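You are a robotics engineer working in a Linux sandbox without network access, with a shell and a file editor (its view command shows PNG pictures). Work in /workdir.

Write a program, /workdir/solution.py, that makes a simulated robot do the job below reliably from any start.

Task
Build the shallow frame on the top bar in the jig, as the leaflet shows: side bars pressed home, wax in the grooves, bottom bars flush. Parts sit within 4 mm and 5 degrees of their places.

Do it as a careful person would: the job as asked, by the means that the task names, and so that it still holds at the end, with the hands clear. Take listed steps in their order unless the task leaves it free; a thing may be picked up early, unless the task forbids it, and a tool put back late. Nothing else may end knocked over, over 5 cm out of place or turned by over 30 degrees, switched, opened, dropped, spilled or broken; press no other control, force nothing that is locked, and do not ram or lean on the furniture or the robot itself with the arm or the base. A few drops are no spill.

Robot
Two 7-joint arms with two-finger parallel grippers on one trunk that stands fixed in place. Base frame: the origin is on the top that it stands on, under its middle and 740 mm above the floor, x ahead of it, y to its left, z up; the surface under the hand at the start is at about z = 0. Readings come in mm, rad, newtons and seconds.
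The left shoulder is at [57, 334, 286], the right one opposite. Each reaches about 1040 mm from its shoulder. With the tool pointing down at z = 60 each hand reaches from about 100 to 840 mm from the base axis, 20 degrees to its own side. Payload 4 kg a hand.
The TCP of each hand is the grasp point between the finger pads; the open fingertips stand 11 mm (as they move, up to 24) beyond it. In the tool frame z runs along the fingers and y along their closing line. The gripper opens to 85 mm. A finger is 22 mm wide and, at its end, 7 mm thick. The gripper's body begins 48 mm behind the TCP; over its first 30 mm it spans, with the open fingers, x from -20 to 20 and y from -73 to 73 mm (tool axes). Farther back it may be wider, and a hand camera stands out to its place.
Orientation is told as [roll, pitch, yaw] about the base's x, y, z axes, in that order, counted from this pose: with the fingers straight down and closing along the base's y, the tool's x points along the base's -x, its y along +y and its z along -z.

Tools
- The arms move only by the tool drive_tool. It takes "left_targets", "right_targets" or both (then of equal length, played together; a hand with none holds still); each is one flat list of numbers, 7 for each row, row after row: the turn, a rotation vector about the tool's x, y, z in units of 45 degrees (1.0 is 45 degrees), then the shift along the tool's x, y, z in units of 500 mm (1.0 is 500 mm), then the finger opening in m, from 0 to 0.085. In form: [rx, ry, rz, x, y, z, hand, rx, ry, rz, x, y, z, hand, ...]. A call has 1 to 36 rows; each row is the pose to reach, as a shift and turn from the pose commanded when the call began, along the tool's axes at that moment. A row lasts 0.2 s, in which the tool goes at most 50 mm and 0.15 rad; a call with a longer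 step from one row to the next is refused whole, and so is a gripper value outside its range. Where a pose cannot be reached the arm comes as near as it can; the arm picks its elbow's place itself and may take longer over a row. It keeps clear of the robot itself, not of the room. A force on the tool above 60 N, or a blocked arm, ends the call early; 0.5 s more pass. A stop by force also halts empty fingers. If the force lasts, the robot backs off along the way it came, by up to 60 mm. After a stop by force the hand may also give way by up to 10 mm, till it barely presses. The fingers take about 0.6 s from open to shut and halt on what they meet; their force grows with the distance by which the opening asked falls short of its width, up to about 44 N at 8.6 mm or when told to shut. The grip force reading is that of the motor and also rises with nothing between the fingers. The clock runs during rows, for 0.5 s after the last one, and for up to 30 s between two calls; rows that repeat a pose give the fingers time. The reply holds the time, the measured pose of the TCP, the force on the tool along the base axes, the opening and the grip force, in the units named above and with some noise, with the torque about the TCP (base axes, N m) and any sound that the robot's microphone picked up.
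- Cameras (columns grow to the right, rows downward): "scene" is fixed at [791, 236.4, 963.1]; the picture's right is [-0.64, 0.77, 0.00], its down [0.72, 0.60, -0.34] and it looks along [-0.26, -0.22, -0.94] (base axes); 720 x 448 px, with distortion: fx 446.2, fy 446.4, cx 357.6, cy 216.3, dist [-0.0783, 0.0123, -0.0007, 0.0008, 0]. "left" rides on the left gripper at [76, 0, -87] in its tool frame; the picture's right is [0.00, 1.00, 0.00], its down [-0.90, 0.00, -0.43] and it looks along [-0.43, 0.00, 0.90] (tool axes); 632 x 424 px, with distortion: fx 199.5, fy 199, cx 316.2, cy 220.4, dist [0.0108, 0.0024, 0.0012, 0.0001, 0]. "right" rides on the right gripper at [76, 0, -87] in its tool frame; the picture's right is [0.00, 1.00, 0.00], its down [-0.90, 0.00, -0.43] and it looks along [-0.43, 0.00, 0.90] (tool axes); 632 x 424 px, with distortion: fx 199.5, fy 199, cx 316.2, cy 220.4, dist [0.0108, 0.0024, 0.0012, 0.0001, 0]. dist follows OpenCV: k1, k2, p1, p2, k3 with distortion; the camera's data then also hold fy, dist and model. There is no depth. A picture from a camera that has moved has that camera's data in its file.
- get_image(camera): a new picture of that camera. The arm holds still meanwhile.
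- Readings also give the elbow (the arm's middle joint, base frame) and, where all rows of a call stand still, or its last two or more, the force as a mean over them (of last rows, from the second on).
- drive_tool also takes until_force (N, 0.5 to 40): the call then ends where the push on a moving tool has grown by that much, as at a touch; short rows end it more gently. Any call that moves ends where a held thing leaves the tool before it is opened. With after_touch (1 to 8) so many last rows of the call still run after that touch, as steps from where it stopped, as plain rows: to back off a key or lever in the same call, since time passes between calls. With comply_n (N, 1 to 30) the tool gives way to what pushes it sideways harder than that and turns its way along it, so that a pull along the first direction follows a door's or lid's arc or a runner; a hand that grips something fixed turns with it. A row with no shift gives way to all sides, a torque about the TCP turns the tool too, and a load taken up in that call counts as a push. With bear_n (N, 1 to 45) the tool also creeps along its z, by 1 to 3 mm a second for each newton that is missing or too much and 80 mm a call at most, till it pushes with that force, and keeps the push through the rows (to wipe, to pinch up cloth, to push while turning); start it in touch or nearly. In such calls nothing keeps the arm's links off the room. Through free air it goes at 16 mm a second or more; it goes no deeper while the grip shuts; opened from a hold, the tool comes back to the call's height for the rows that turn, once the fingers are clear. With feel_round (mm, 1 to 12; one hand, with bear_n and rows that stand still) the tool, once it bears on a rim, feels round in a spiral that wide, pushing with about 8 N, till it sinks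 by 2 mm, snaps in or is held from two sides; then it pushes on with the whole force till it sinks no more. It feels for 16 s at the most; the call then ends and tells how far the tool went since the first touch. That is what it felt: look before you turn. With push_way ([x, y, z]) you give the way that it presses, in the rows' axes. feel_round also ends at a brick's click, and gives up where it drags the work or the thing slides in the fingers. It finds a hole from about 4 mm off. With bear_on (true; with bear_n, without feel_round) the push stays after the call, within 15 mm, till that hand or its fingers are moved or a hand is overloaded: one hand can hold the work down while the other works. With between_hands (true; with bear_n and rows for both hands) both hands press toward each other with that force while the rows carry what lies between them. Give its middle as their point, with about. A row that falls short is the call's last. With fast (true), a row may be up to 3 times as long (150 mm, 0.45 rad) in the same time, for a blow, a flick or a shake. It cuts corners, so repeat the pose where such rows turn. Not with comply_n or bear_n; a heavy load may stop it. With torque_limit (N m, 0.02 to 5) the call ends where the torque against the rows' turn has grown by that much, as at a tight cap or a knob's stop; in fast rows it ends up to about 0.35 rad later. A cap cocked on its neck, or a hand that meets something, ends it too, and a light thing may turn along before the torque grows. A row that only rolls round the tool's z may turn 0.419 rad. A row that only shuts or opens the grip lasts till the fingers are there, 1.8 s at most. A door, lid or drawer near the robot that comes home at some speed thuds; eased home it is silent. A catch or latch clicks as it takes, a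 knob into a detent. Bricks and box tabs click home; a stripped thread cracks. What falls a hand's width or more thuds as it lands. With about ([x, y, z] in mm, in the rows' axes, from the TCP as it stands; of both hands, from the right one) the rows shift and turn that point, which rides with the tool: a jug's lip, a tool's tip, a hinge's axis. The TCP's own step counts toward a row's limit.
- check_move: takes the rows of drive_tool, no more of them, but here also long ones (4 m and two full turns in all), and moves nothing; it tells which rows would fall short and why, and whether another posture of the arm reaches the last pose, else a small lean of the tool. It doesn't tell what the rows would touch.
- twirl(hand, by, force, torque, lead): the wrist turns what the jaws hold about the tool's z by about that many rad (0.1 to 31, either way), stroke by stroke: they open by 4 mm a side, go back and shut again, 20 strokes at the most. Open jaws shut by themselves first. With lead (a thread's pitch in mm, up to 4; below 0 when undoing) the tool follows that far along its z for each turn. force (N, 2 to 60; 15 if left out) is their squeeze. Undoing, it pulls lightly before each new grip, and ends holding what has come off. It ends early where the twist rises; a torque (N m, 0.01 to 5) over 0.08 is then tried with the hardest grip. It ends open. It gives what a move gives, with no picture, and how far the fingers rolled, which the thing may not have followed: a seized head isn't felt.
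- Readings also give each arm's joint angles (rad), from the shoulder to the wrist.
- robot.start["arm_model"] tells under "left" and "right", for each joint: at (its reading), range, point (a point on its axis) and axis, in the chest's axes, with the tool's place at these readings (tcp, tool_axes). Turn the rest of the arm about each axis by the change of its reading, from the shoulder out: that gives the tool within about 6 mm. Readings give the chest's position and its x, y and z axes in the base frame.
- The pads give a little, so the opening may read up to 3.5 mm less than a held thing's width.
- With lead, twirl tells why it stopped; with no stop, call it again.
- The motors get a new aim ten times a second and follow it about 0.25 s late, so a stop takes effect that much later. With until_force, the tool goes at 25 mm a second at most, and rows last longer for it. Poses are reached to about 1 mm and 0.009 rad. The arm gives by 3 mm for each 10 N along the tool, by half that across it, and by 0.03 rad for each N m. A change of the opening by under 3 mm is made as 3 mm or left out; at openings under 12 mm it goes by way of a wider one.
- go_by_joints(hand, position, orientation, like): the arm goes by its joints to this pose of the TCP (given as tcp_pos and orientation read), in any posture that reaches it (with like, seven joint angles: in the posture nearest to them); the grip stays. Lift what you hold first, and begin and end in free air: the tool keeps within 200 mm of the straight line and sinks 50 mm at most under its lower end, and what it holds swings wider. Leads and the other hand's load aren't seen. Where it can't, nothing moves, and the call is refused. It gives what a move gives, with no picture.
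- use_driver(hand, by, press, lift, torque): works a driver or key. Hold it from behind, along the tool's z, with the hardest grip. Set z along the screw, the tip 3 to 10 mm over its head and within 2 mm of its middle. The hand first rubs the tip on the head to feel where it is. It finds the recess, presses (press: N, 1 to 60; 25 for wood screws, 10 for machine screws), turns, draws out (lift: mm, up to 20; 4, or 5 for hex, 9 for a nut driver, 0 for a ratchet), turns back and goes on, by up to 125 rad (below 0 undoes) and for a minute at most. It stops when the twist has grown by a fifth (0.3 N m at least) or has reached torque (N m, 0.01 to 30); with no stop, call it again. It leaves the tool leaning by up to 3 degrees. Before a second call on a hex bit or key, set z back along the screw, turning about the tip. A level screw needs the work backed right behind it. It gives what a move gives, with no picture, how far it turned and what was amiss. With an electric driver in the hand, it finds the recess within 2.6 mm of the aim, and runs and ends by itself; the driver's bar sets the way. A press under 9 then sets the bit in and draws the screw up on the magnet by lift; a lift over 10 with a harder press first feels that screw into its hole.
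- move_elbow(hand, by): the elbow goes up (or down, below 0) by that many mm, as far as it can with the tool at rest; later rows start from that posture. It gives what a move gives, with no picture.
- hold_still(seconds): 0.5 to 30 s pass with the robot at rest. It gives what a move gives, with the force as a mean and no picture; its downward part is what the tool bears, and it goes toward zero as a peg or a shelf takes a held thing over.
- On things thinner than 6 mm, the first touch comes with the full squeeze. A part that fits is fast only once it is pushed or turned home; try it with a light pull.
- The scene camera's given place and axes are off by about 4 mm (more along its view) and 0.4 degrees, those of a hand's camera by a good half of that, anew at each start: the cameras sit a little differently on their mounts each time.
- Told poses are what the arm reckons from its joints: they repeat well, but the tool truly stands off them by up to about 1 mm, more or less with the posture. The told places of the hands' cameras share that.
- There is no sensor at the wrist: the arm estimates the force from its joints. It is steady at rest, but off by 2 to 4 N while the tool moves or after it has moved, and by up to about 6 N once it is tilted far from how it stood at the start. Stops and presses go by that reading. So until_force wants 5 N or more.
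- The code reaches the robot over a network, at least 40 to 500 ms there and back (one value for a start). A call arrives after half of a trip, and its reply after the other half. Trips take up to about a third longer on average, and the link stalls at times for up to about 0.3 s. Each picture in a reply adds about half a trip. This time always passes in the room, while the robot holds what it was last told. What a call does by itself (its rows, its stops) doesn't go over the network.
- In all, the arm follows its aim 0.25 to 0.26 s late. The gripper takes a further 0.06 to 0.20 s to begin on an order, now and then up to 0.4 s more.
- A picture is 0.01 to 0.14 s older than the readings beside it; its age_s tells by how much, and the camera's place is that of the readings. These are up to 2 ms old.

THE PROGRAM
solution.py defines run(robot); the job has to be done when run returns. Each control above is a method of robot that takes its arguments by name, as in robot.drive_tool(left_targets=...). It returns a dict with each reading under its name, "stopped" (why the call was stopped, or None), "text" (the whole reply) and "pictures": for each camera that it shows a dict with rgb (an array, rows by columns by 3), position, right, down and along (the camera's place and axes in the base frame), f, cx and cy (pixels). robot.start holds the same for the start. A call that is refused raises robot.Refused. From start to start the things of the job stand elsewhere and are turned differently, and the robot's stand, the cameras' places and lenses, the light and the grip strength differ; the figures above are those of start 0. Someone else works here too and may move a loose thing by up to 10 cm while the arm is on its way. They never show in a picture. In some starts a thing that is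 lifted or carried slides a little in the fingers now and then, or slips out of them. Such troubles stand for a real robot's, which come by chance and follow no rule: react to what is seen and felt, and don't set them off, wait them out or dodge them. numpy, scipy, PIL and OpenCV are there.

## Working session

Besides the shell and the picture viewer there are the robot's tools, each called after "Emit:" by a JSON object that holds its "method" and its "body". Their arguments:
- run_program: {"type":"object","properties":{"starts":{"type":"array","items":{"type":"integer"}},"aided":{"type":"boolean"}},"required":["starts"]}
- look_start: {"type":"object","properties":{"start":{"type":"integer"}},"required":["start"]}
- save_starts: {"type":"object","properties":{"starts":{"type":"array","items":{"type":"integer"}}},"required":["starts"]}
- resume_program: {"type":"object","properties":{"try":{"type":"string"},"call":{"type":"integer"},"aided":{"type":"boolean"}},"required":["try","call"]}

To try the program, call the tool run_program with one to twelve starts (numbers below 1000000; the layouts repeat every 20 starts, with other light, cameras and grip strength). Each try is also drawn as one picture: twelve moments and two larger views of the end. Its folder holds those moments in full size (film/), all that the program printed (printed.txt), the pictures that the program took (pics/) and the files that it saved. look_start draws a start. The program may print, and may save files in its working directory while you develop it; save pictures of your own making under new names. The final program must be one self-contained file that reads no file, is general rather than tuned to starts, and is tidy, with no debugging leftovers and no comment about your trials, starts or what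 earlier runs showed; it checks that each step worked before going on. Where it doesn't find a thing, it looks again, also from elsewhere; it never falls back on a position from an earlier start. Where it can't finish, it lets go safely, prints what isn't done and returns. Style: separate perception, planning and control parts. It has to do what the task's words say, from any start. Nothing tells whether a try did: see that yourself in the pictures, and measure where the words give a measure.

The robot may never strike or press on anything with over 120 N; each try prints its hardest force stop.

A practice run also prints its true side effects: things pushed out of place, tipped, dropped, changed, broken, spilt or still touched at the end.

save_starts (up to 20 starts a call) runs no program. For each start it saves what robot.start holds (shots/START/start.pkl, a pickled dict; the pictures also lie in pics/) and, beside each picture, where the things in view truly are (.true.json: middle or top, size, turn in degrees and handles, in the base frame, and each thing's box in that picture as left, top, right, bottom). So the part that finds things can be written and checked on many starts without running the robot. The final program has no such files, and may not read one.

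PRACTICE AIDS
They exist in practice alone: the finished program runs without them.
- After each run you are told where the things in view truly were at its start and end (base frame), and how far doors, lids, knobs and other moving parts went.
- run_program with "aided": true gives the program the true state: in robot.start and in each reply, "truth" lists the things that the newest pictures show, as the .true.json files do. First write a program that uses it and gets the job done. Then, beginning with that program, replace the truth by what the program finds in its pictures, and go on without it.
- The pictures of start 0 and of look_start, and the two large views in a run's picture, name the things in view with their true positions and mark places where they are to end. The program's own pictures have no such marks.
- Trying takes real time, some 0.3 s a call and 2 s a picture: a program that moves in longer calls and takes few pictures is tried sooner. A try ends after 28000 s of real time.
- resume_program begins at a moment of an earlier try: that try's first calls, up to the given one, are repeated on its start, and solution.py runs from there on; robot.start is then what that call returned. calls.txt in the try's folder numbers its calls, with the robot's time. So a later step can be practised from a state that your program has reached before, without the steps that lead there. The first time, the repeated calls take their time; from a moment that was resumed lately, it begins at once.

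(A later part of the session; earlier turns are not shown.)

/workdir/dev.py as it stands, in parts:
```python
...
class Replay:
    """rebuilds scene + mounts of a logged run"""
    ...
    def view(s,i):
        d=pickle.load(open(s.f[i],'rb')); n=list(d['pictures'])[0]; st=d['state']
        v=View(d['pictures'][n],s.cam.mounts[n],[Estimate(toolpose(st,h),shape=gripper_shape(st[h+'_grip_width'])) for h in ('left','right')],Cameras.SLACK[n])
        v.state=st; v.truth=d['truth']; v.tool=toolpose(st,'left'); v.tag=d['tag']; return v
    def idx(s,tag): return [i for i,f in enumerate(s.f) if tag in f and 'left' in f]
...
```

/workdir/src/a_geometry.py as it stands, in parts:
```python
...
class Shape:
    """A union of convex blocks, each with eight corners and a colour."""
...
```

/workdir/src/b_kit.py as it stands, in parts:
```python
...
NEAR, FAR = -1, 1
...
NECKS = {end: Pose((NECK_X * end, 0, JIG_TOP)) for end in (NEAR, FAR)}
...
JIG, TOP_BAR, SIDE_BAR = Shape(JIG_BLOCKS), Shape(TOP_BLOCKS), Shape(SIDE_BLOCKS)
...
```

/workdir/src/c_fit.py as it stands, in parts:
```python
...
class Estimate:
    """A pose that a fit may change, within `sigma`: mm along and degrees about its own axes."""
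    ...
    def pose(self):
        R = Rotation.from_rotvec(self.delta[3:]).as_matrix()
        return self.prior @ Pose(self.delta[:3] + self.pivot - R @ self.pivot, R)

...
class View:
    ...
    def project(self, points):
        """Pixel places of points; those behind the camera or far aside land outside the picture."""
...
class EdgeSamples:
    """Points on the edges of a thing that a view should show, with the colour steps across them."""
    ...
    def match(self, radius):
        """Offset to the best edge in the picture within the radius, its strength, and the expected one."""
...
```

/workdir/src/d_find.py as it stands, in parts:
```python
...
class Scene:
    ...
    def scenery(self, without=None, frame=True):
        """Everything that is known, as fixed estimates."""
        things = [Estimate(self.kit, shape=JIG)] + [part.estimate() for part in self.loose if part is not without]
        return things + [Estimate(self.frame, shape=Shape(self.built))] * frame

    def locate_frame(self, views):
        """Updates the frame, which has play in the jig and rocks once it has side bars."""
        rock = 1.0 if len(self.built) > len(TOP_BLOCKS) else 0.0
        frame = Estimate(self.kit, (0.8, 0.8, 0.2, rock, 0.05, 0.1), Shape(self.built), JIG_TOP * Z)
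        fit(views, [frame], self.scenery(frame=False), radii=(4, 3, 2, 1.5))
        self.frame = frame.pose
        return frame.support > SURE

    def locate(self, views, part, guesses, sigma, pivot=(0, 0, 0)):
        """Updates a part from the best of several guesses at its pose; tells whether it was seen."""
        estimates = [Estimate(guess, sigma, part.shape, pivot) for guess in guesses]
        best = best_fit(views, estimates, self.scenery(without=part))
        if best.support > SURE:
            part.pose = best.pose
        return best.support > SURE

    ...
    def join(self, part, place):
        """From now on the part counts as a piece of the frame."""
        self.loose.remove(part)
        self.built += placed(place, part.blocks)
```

View /workdir/v/a.png

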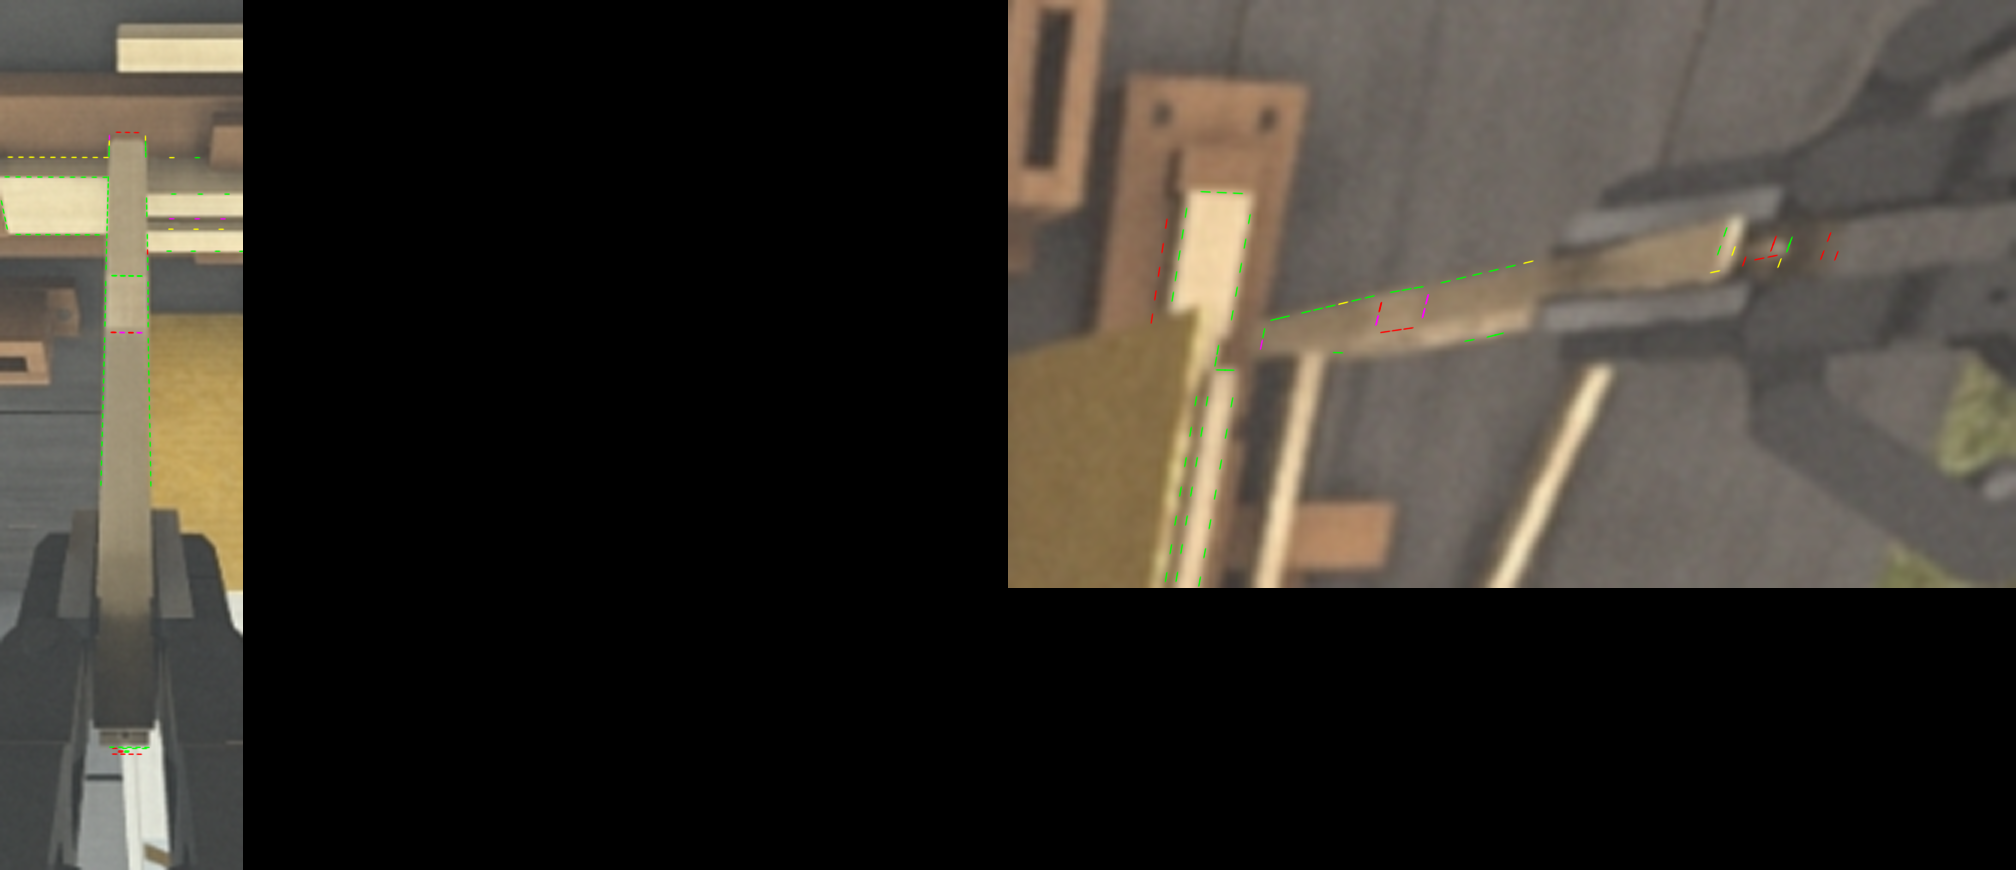

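```bash
cd /workdir && cat > t7.py <<'E'
from dev import *
import collections
runs=['023_start5']+['024_start%d'%i for i in (0,1,3,4,6,7,8,9,10,11,12)]
acc=collections.defaultdict(list)
def note(tag,view,things,i):
    g=EdgeSamples(view,things,i)
    if not len(g.local): return
    off,st,ex=g.match(2.0); world,px,ac,_=g.locate()
    grad=np.einsum('nak,nk->na',view.project(world[:,None]+0.05*things[i].pose.R.T)-px[:,None],ac)/0.05
    for e in np.unique(g.edge):
        m=(g.edge==e); ok=m&(st>np.maximum(.15*ex,5))
        gr=grad[m].mean(0); ax=np.abs(gr).argmax(); sg=np.sign(gr[ax])
        acc[tag,e].append((np.median(off[ok])*sg if ok.sum()>=m.sum()/2 else np.nan,m.sum(),np.median(st[m]/ex[m]),np.median(ex[m]),*(gr*sg)))
for run in runs:
    R=Replay(run); s=R.scene
    for k,i in enumerate(R.idx('side_bar_seated')[:2]):
        end=(FAR,NEAR)[k]; p=s.side_bars[-end]; s.join(p,NECKS[end]); vs=[R.view(i),R.view(i+1)]; s.locate_frame(vs)
        th=[Estimate(s.frame@NECKS[end],shape=SIDE_BAR),Estimate(s.frame,shape=TOP_BAR)]+s.scenery(frame=False)
        note('side%+d'%end,vs[0],th,0); note('top%+d'%end,vs[0],th,1)
for (tag,e),a in sorted(acc.items()):
    a=np.array(a); sh=SIDE_BAR if 'side' in tag else TOP_BAR; ends=sh.corners[:,Shape.EDGES].reshape(-1,2,3)[e]
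    m=np.nanmedian(a,0)
    if len(a)>=6 and (not abs(m[0])<0.22 or m[2]<0.3): print(tag,ends[0],ends[1],'off %.2f sd %.2f found %d/%d n%d str %.2f ex %d'%(m[0],np.nanstd(a[:,0]),np.isfinite(a[:,0]).sum(),len(a),m[1],m[2],m[3]),m[4:].round(1))
E
python t7.py 2>/dev/null | sed 's/  */ /g'
```

```text
side+1 [ -1.5 -1.4 132. ] [ -1.5 1.4 132. ] off -0.02 sd 0.27 found 12/12 n2 str 0.29 ex 113 [ 0.7 -0. 1.1]
side+1 [ -1.5 -1.9 132. ] [ -1.5 1.9 132. ] off -0.04 sd 0.28 found 12/12 n2 str 0.30 ex 113 [ 0.7 -0. 1.1]
side+1 [ -1.5 -1.9 140. ] [ -1.5 1.9 140. ] off -0.45 sd 0.59 found 7/12 n2 str 0.26 ex 121 [ 0.7 -0. 1.2]
side+1 [ -1.5 1.9 132. ] [ -1.5 1.9 140. ] off 0.29 sd 0.55 found 12/12 n3 str 0.59 ex 73 [-0. 1.4 -0. ]
side+1 [ 1.5 -1.9 140. ] [ 1.5 1.9 140. ] off -0.56 sd 0.33 found 12/12 n2 str 0.47 ex 189 [ 0.7 -0. 1.2]
side+1 [-4.5 8.2 0. ] [-4.5 17. 0. ] off 0.96 sd 0.12 found 12/12 n1 str 0.71 ex 40 [0.8 0. 0.4]
side+1 [-4.5 17. 0. ] [-4.5 17. 13. ] off -0.37 sd 0.31 found 12/12 n3 str 0.36 ex 40 [-0.1 0.9 -0. ]
side+1 [ -4.5 1.4 132. ] [ -4.5 14. 132. ] off 0.00 sd 0.66 found 5/12 n4 str 0.06 ex 121 [ 0.8 -0. 1.1]
side+1 [ -4.5 1.4 132. ] [ 4.5 1.4 132. ] off 1.83 sd 0.27 found 7/12 n1 str 0.25 ex 235 [-0. 1.3 0. ]
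side+1 [ -4.5 10.1 132. ] [ 4.5 10.1 132. ] off -0.39 sd 0.38 found 8/12 n3 str 0.19 ex 108 [-0. 1.3 0.2]
side+1 [ -4.5 10.6 140. ] [ -4.5 14. 140. ] off -0.27 sd 0.18 found 12/12 n2 str 0.81 ex 121 [ 0.7 -0. 1.2]
side+1 [ -4.5 10.6 140. ] [ 4.5 10.6 140. ] off 0.47 sd 0.42 found 12/12 n4 str 1.12 ex 137 [-0. 1.4 0.2]
side+1 [ 4.5 10.1 132. ] [ 4.5 10.6 140. ] off 0.28 sd 0.40 found 12/12 n3 str 1.07 ex 137 [-0.2 1.3 -0.1]
side+1 [-4.5 -8.2 0. ] [ -4.5 -17. 0. ] off 1.26 sd 0.28 found 12/12 n1 str 0.40 ex 40 [ 0.8 -0. 0.4]
side+1 [ -4.5 -17. 0. ] [ -4.5 -17. 13. ] off 0.07 sd 0.46 found 9/12 n3 str 0.24 ex 40 [0.1 0.9 0. ]
side+1 [ -4.5 -17. 49. ] [ -4.5 -14. 62. ] off 0.92 sd 0.25 found 12/12 n4 str 0.48 ex 93 [-0.2 1. -0.2]
side+1 [ -4.5 -17. 49. ] [ 4.5 -17. 49. ] off 0.75 sd 0.32 found 12/12 n3 str 0.45 ex 93 [ 0. 1. -0.1]
side+1 [ 4.5 -17. 49. ] [ 4.5 -14. 62. ] off 0.93 sd 0.29 found 12/12 n2 str 0.59 ex 93 [-0.2 0.9 -0.2]
side+1 [ -4.5 -1.4 132. ] [ -4.5 -14. 132. ] off 0.04 sd 0.41 found 5/12 n4 str 0.03 ex 121 [0.8 0. 1.1]
side+1 [ -4.5 -1.4 132. ] [ 4.5 -1.4 132. ] off -1.83 sd 0.26 found 7/12 n1 str 0.22 ex 235 [ 0. 1.3 -0. ]
side+1 [ -4.5 -10.1 132. ] [ 4.5 -10.1 132. ] off 0.66 sd 0.64 found 7/12 n3 str 0.16 ex 108 [ 0. 1.3 -0.1]
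side+1 [ -4.5 -10.6 140. ] [ -4.5 -14. 140. ] off -0.24 sd 0.23 found 12/12 n2 str 0.50 ex 121 [0.7 0. 1.2]
side+1 [ -4.5 -10.6 140. ] [ 4.5 -10.6 140. ] off 0.51 sd 0.23 found 12/12 n4 str 1.26 ex 137 [ 0. 1.4 -0.2]
side+1 [ 4.5 -10.1 132. ] [ 4.5 -10.6 140. ] off 0.43 sd 0.23 found 12/12 n3 str 1.24 ex 137 [0.1 1.3 0.1]
side-1 [-4.5 17. 0. ] [ 4.5 17. 0. ] off -0.92 sd 0.38 found 10/10 n3 str 0.36 ex 40 [-0. 0.9 -0.6]
side-1 [-4.5 17. 13. ] [-4.5 17. 49. ] off -1.05 sd 0.39 found 7/11 n9 str 0.19 ex 121 [ 1. -0. 0.]
side-1 [-4.5 17. 49. ] [ 4.5 17. 49. ] off -0.85 sd 0.38 found 10/11 n3 str 0.50 ex 50 [-0. 0.9 -0.7]
side-1 [ 4.5 17. 13. ] [ 4.5 17. 49. ] off nan sd nan found 0/11 n6 str 0.00 ex 121 [ 1. 0. -0.]
side-1 [-4.5 17. 49. ] [ 4.5 17. 49. ] off -0.85 sd 0.38 found 10/11 n3 str 0.50 ex 50 [-0. 0.9 -0.7]
side-1 [ -4.5 14. 132. ] [ -4.5 14. 140. ] off 0.20 sd 0.09 found 2/11 n3 str 0.00 ex 73 [ 1.4 -0. 0. ]
side-1 [ -4.5 -1.4 132. ] [ -4.5 -14. 132. ] off -0.60 sd 0.68 found 3/8 n1 str 0.01 ex 189 [ 1.2 -0. -0.1]
side-1 [ 4.5 -1.4 132. ] [ 4.5 -14. 132. ] off 1.39 sd 0.36 found 5/8 n1 str 0.19 ex 146 [1.2 0. 0.1]
side-1 [ -4.5 -10.1 132. ] [ -4.5 -10.6 140. ] off -0.44 sd 0.68 found 3/11 n3 str 0.00 ex 85 [ 1.2 -0. -0. ]
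side-1 [ -4.5 -10.6 140. ] [ 4.5 -10.6 140. ] off 0.65 sd 0.38 found 7/11 n3 str 0.22 ex 217 [-0. -0.4 1.2]
side-1 [ -4.5 -14. 140. ] [ 4.5 -14. 140. ] off 0.46 sd 0.43 found 7/11 n3 str 0.22 ex 217 [-0. -0.4 1.1]
top+1 [168.7 -2. 25.8] [168.7 2. 25.8] off 1.68 sd 0.16 found 10/12 n2 str 0.35 ex 131 [0.8 0. 0.5]
top+1 [168.7 -2. 26. ] [168.7 2. 26. ] off 1.56 sd 0.16 found 10/12 n2 str 0.37 ex 131 [0.8 0. 0.5]
top+1 [-168.7 2. 32. ] [168.7 2. 32. ] off 0.89 sd 0.12 found 12/12 n13 str 1.06 ex 172 [-0. 1.2 0. ]
top+1 [168.7 2. 32. ] [168.7 11. 32. ] off -0.50 sd 0.28 found 5/12 n3 str 0.00 ex 121 [0.8 0. 0.5]
top+1 [168.7 -2. 32. ] [168.7 -11. 32. ] off -0.50 sd 0.25 found 8/12 n3 str 0.21 ex 121 [ 0.8 -0. 0.5]
top-1 [-168.7 11. 14. ] [168.7 11. 14. ] off -0.39 sd 0.44 found 11/11 n17 str 0.39 ex 40 [-0. 0.9 -0.6]
top-1 [-168.7 2. 32. ] [168.7 2. 32. ] off 0.74 sd 0.13 found 11/11 n38 str 1.83 ex 121 [-0. 0.8 -0.6]
top-1 [-168.7 -2. 32. ] [168.7 -2. 32. ] off -0.53 sd 0.11 found 11/11 n38 str 1.58 ex 121 [-0. 0.8 -0.6]
top-1 [-178.3 11. 14. ] [-216. 11. 14.] off -0.66 sd 0.23 found 10/11 n9 str 0.44 ex 40 [ 0. 0.9 -0.6]
top-1 [-216. 11. 14.] [-216. 11. 24.] off 0.23 sd 0.35 found 10/11 n3 str 0.63 ex 121 [ 0.9 -0.3 0. ]
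```

```bash
cd /workdir && ls -la && wc -l src/* && cat mk.sh tail.py && cat src/a_geometry.py src/b_kit.py
```

```text
total 180
drwxr-xr-x  9 agent agent  4096 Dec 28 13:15 .
drwxr-xr-x 22 root  root   4096 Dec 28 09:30 ..
drwxr-xr-x  2 agent agent  4096 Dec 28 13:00 __pycache__
-rw-r--r--  1 agent agent  1069 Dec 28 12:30 body.py
-rw-r--r--  1 agent agent  2669 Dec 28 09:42 cam.py
-rw-r--r--  1 agent agent  5120 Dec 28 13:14 dev.py
-rw-r--r--  1 agent agent   802 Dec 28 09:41 grid.py
-rw-r--r--  1 agent agent  2077 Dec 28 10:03 kin.py
-rw-r--r--  1 agent agent  3517 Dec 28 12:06 lib0.py
-rwxr-xr-x  1 agent agent   251 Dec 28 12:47 mk.sh
-rw-r--r--  1 agent agent   433 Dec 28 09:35 mont.py
drwxr-xr-x  2 agent agent  4096 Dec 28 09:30 pics
-rw-r--r--  1 agent agent  7861 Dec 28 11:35 proto.py
-rw-r--r--  1 agent agent   322 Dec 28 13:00 res.py
drwxr-xr-x 46 agent agent  4096 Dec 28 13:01 runs
drwxr-xr-x 22 agent agent  4096 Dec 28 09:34 shots
-rw-r--r--  1 agent agent 60179 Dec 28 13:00 solution.py
drwxr-xr-x  2 agent agent  4096 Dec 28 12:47 src
drwxr-xr-x  3 agent agent  4096 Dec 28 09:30 start0
-rw-r--r--  1 agent agent  1232 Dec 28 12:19 t1.py
-rw-r--r--  1 agent agent   755 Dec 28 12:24 t2.py
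-rw-r--r--  1 agent agent  1537 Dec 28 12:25 t3.py
-rw-r--r--  1 agent agent   353 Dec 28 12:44 t4.py
-rw-r--r--  1 agent agent   904 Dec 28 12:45 t5.py
-rw-r--r--  1 agent agent   769 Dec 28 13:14 t6.py
-rw-r--r--  1 agent agent  1491 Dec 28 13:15 t7.py
-rw-r--r--  1 agent agent   804 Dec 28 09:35 tab.py
-rw-r--r--  1 agent agent  4091 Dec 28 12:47 tail.py
drwxr-xr-x  2 agent agent  4096 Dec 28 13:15 v
  117 src/a_geometry.py
   76 src/b_kit.py
  246 src/c_fit.py
  180 src/d_find.py
   75 src/e_plan.py
  132 src/f_control.py
  364 src/g_job.py
 1190 total
#!/bin/bash
# mk.sh [verbosity | final]
cd /workdir; cat src/[a-z]_*.py > solution.py
if [ "$1" != final ]; then sed "s/VERBOSE_/${1:-1}/" tail.py >> solution.py; [ -n "$2" ] && cat $2 >> solution.py; fi
python -m py_compile solution.py && echo built


# ---------------- dev tail
import pickle as _pk, time as _tm, functools as _ft
np.set_printoptions(precision=1,suppress=True,linewidth=170)
VERB=VERBOSE_
class _Rec:
    def __init__(s,r): s.r=r; s.start=r.start; s.Refused=r.Refused; s.state=r.start; s.truth=r.start.get('truth'); s.n=0; s.calls=0; s.tag=''; s.log=open('log.txt','w')
    def say(s,*a,v=1):
        t=' '.join(str(x) for x in ('%.0f#%d'%(s.state['time'],s.calls),)+a); s.log.write(t+'\n'); s.log.flush()
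        if v<=VERB: print(t)
    def __getattr__(s,name):
        def f(**kw):
            d=getattr(s.r,name)(**kw); s.calls+=1
            if 'truth' in d: s.truth=d['truth']
            if name=='get_image':
                s.n+=1; _pk.dump(dict(pictures=d['pictures'],state={k:v for k,v in s.state.items() if k not in('pictures','arm_model')},truth=s.truth,tag=s.tag),open('%03d_%s_%s.pkl'%(s.n,s.tag,kw['camera']),'wb'))
            else:
                s.state=d
                ex=[l for l in d['text'].split('\n') if not l.startswith(('time:','left_','right_','chest','left joints allow','right joints allow','stops so far')) and 'as much as was asked' not in l]
                if ex: s.say('>>',' | '.join(ex)[:200],v=2 if ex==['heard: snap'] else 0)
                s.say('   ',name,d['left_tcp_pos'],np.degrees(d['left_orientation']),'f',d['left_contact_force'],'m',d['left_moment'],'w',d['left_grip_width'],'TOUCH' if d['stopped'] else '',s.tr_near(np.array(d['left_tcp_pos'])) if s.job.held else '',v=3)
            return d
        return f
    def tr_near(s,p,name=None):
        name=name or s.job.held.name.split()[0]
        c=[t for t in s.truth or [] if name in t['name']]
        if not c: return ''
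        t=min(c,key=lambda t:np.linalg.norm(np.array(t['centre'])-p)); return '%s y%s t%s z%s'%(t['centre'],t['yaw'],t['tilt'],t['foot_top_z'])
def _wrap(cls,name,fmt=None,v=2,tag=False,vbad=None):
    f=getattr(cls,name)
    @_ft.wraps(f)
    def g(*a,**k):
        if tag: old=REC.tag; REC.tag=name
        t=_tm.process_time()
        try: r=f(*a,**k)
        except Exception as e:
            REC.say(name,'raised',repr(e),v=2); raise
        finally:
            if tag: REC.tag=old
        REC.say(name,'->',r if isinstance(r,(bool,np.bool_)) else '',fmt(r,*a) if fmt else '',v=vbad if vbad is not None and isinstance(r,(bool,np.bool_)) and not r else v); return r
    setattr(cls,name,g)
_bf=best_fit
def best_fit(views,guesses,scenery):
    b=_bf(views,guesses,scenery); REC.sup=b.support; return b
def _pp(p): return '%s %s'%(p.p.round(1),str(turn_vector(p.R).round(2).tolist()))
_CEN={'side bar':70,'wax sheet':62,'bottom bar':0}
def _part(part,sc):
    c=part.pose([0,0,_CEN[part.name]]); return '%s sup %.2f centre %s rel %s | %s'%(part.name,REC.sup,c,_pp(sc.frame.inv@part.pose),REC.tr_near(c,part.name.split()[0]))
_wrap(Scene,'survey',lambda r,s,v:'%s %s'%(_pp(s.kit),np.round(s.supports,2).tolist()),vbad=0)
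_wrap(Scene,'locate_frame',lambda r,s,v:_pp(s.kit.inv@s.frame),vbad=0)
_wrap(Scene,'locate',lambda r,s,v,p,*a:_part(p,s),v=3)
_wrap(Scene,'locate_held',lambda r,s,v,p,*a:_part(p,s),vbad=0)
_wrap(Scene,'find_bottom_bars',lambda r,s,v:[_pp(s.kit.inv@b.pose) for b in r])
_wrap(Arm,'press',vbad=0)
for _n in ('prepare','take_standing','measure_held','search_bottom_bars','take_bottom_bar','place_bottom_bar'): _wrap(Job,_n,tag=True,v=3)
_wrap(Job,'take',lambda r,j,p,*a:'%s w %s'%(p.name,j.arm.opening),vbad=0)
_wrap(Job,'enter_neck',lambda r,j,*a:a,tag=True,vbad=0)
_wrap(Job,'enter_grooves',lambda r,j,*a:a,tag=True,vbad=0)
_wrap(Job,'lower_wax',lambda r,j:'%.1f'%j.held_height())
_wrap(Job,'side_bar_seated',lambda r,j,p,e:_part(p,j.scene),tag=True,vbad=0)
_wrap(Job,'wax_home',lambda r,j:_part(j.scene.wax,j.scene),tag=True,vbad=0)
_wrap(Job,'settle_bottom_bar',lambda r,j,p,e:_part(p,j.scene),tag=True,vbad=0)
_wrap(Job,'press_prongs',v=0); _wrap(Job,'centre_end',lambda r,j,s,*a:a,v=0); _wrap(Job,'rake_out',v=2)
_ji=Job.__init__
def _init(s,r): REC.job=s; s.held=None; _ji(s,r)
Job.__init__=_init
_run=run
def run(robot):
    global REC; REC=_Rec(robot); _run(REC)
"""Builds a shallow beehive frame on the top bar that lies in the jig.

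Parts: geometry, the model of the kit, perception, planning, control, the job.
Lengths are in mm; angles are in degrees unless a name says otherwise.
"""
import itertools

import cv2
import numpy as np
from scipy.spatial.transform import Rotation


# ======================================================================
# Geometry
# ======================================================================

X, Y, Z = np.eye(3)


def turn(axis, degrees):
    """Rotation matrix about a unit axis."""
    return Rotation.from_rotvec(np.radians(degrees) * np.asarray(axis, float)).as_matrix()


def turn_vector(matrix):
    """Rotation vector of a matrix, in degrees."""
    return np.degrees(Rotation.from_matrix(matrix).as_rotvec())


def unit(vectors):
    return vectors / np.linalg.norm(vectors, axis=-1, keepdims=True)


class Pose:
    """A rigid transform. `a @ b` chains two of them, `a(points)` maps points."""

    def __init__(self, p=(0, 0, 0), R=None):
        self.p = np.array(p, float)
        self.R = np.eye(3) if R is None else np.array(R, float)

    def __call__(self, points):
        return np.asarray(points, float) @ self.R.T + self.p

    def __matmul__(self, other):
        return Pose(self(other.p), self.R @ other.R)

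    @property
    def inv(self):
        return Pose(-self.R.T @ self.p, self.R.T)

    def moved(self, shift):
        """The same pose shifted along the outer axes."""
        return Pose(self.p + shift, self.R)

    def ahead(self, distance):
        """The same pose shifted along its own z."""
        return self.moved(self.R[:, 2] * distance)


def between(a, b, share):
    """The pose that lies this share of the way from a to b."""
    way = turn_vector(a.R.T @ b.R) * share
    return Pose(a.p + share * (b.p - a.p), a.R @ Rotation.from_rotvec(np.radians(way)).as_matrix())


class Shape:
    """A union of convex blocks, each with eight corners and a colour."""

    BITS = np.array(list(itertools.product((0, 1), repeat=3)))
    EDGES = np.array([(a, b) for a, b in itertools.combinations(range(8), 2) if a ^ b in (1, 2, 4)])

    def __init__(self, blocks):
        self.corners = np.array([corners for corners, _ in blocks], float)
        self.colours = np.array([colour for _, colour in blocks], float)
        normals, offsets = [], []
        for axis, side in itertools.product(range(3), (0, 1)):
            face = self.corners[:, self.BITS[:, axis] == side]
            normal = unit(np.cross(face[:, 3] - face[:, 0], face[:, 2] - face[:, 1]))
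            outward = face.mean(1) - self.corners.mean(1)
            normal *= np.sign((normal * outward).sum(1, keepdims=True))
            normals.append(normal)
            offsets.append((normal * face.mean(1)).sum(1))
        self.normals, self.offsets = np.stack(normals, 1), np.stack(offsets, 1)

    def cast(self, origin, rays):
        """First hit of each ray: distance (inf for none), block number and face normal."""
        distance = np.full(len(rays), np.inf)
        number, normal = np.zeros(len(rays), int), np.zeros((len(rays), 3))
        for i, (normals, offsets) in enumerate(zip(self.normals, self.offsets)):
            slope = normals @ rays.T + 1e-12
            t = (offsets - normals @ origin)[:, None] / slope
            entry = np.where(slope < 0, t, -np.inf)
            near, far = entry.max(0), np.where(slope > 0, t, np.inf).min(0)
            hit = np.flatnonzero((near < far) & (near > 0) & (near < distance))
            distance[hit], number[hit] = near[hit], i
            normal[hit] = normals[entry[:, hit].argmax(0)]
        return distance, number, normal


def block(colour, x, y, z, x_top=None, y_top=None):
    """An upright block; its top may have other bounds than its bottom."""
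    xs, ys = (x, x_top or x), (y, y_top or y)
    return np.array([(xs[k][i], ys[k][j], z[k]) for i, j, k in Shape.BITS], float), colour


def mirrored(axis, blocks):
    """The blocks together with their mirror images."""
    return blocks + [(corners * (1 - 2 * axis), colour) for corners, colour in blocks]


def placed(pose, blocks):
    return [(pose(corners), colour) for corners, colour in blocks]


def span(half):
    return -half, half


# ======================================================================
# Model of the kit and of the gripper
# ======================================================================
# The kit's frame has its origin on the table under the middle of the jig,
# x along the top bar, away from the robot, and the wax rack on its -y side.

PINE, GROOVE = (235, 205, 160), (125, 105, 78)
WAX, BROWN, GREY = (250, 195, 85), (158, 112, 85), (104, 100, 100)
UNKNOWN = (np.nan,) * 3

JIG_TOP, LUG_TOP, BODY_TOP = 14.0, 24.0, 32.0
TOP_LENGTH, TOP_WIDTH, NECK_X = 432.0, 22.0, 173.5
SIDE_LENGTH, SIDE_WIDTH, SIDE_THICKNESS = 140.0, 28.0, 9.0
FRAME_TOP = JIG_TOP + SIDE_LENGTH
WAX_LENGTH, WAX_HEIGHT, WAX_THICKNESS, WAX_HOME = 343.0, 124.0, 2.0, 26.0
BAR_LENGTH, BAR_WIDTH, SLOT_Y = 356.0, 8.0, 6.0

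NEAR, FAR = -1, 1
HOLDERS = {end: Pose((235 * end, -67, 8), turn(Z, 90 * end)) for end in (NEAR, FAR)}
NECKS = {end: Pose((NECK_X * end, 0, JIG_TOP)) for end in (NEAR, FAR)}
RACK = Pose((0, -67, 8))
WAX_PLACE = Pose((0, 0, WAX_HOME))
SLOTS = {side: Pose((0, SLOT_Y * side, FRAME_TOP - BAR_WIDTH / 2)) for side in (-1, 1)}

JIG_BLOCKS = (
    [block(BROWN, span(246), span(30), (0, JIG_TOP)),
     block(BROWN, span(110), (57, 73), (0, 5)),
     block(BROWN, span(118), (-79, -55), (0, 8))]
    + mirrored(Y, [block(BROWN, span(30), (11.5, 26), (JIG_TOP, 21))]
               + mirrored(X, [block(BROWN, (100, 150), (11.5, 26), (JIG_TOP, 21))]))
    + mirrored(X, [block(BROWN, (216.5, 228), span(14), (JIG_TOP, 21)),
                   block(BROWN, (110, 130), (33, 97), (0, JIG_TOP)),
                   block(BROWN, (200, 270), (-81, -53), (0, 8)),
                   block(BROWN, (211, 259), (-80, -54), (8, 35))])
    + placed(RACK, mirrored(Y, [block(BROWN, span(100), (1.7, 8), (0, 27))])))

TOP_BLOCKS = (
    [block(PINE, span(168.7), span(11), (JIG_TOP, WAX_HOME - 0.2)),
     block(GROOVE, span(168.7), span(2), (WAX_HOME - 0.2, WAX_HOME))]
    + mirrored(Y, [block(PINE, span(168.7), (2, 11), (WAX_HOME - 0.2, BODY_TOP))])
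    + mirrored(X, [block(PINE, (168.7, 178.3), span(8), (JIG_TOP, LUG_TOP)),
                   block(PINE, (178.3, 216), span(11), (JIG_TOP, LUG_TOP))]))

SIDE_BLOCKS = (
    [block(PINE, span(4.5), span(8.2), (10, 13)),
     block(GROOVE, span(1.5), span(1.4), (13, 132)),
     block(PINE, span(1.5), span(1.9), (132, SIDE_LENGTH))]
    + mirrored(Y, [block(PINE, span(4.5), (8.2, 17), (0, 13)),
                   block(PINE, span(4.5), (1.4, 17), (13, 49)),
                   block(PINE, span(4.5), (1.4, 17), (49, 62), y_top=(1.4, 14)),
                   block(PINE, span(4.5), (1.4, 14), (62, 132)),
                   block(PINE, span(4.5), (10.1, 14), (132, SIDE_LENGTH), y_top=(10.6, 14))]))

WAX_BLOCKS = [block(WAX, span(WAX_LENGTH / 2), span(WAX_THICKNESS / 2), (0, WAX_HEIGHT))]
BAR_BLOCKS = [block(PINE, span(BAR_LENGTH / 2), span(BAR_WIDTH / 2), span(BAR_WIDTH / 2))]

JIG, TOP_BAR, SIDE_BAR = Shape(JIG_BLOCKS), Shape(TOP_BLOCKS), Shape(SIDE_BLOCKS)
WAX_SHEET, BOTTOM_BAR = Shape(WAX_BLOCKS), Shape(BAR_BLOCKS)
LAID_OUT = Shape(TOP_BLOCKS + placed(RACK, WAX_BLOCKS)
                 + placed(HOLDERS[NEAR], SIDE_BLOCKS) + placed(HOLDERS[FAR], SIDE_BLOCKS))

FINGERTIP = 24.0


def gripper_shape(opening):
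    """A generous outline of the gripper in the tool frame: it hides what lies behind it."""
    inner = opening / 2
    tip = np.interp(opening, (20, 50, 85), (FINGERTIP, 21, 11)) + 1.5
    return Shape([block(UNKNOWN, span(21), span(48), (-200, -49)),
                  block(UNKNOWN, span(40), span(48), (-200, -64))] + mirrored(Y, [
        block(UNKNOWN, span(12), (inner, inner + 17), (tip - 24, tip), y_top=(inner, inner + 10)),
        block(UNKNOWN, span(20), (inner, 75), (-75, tip - 40),
              x_top=span(16), y_top=(inner, inner + 34)),
        block(UNKNOWN, span(15), (inner, inner + 26), (tip - 40, tip - 24), y_top=(inner, inner + 17))]))
```

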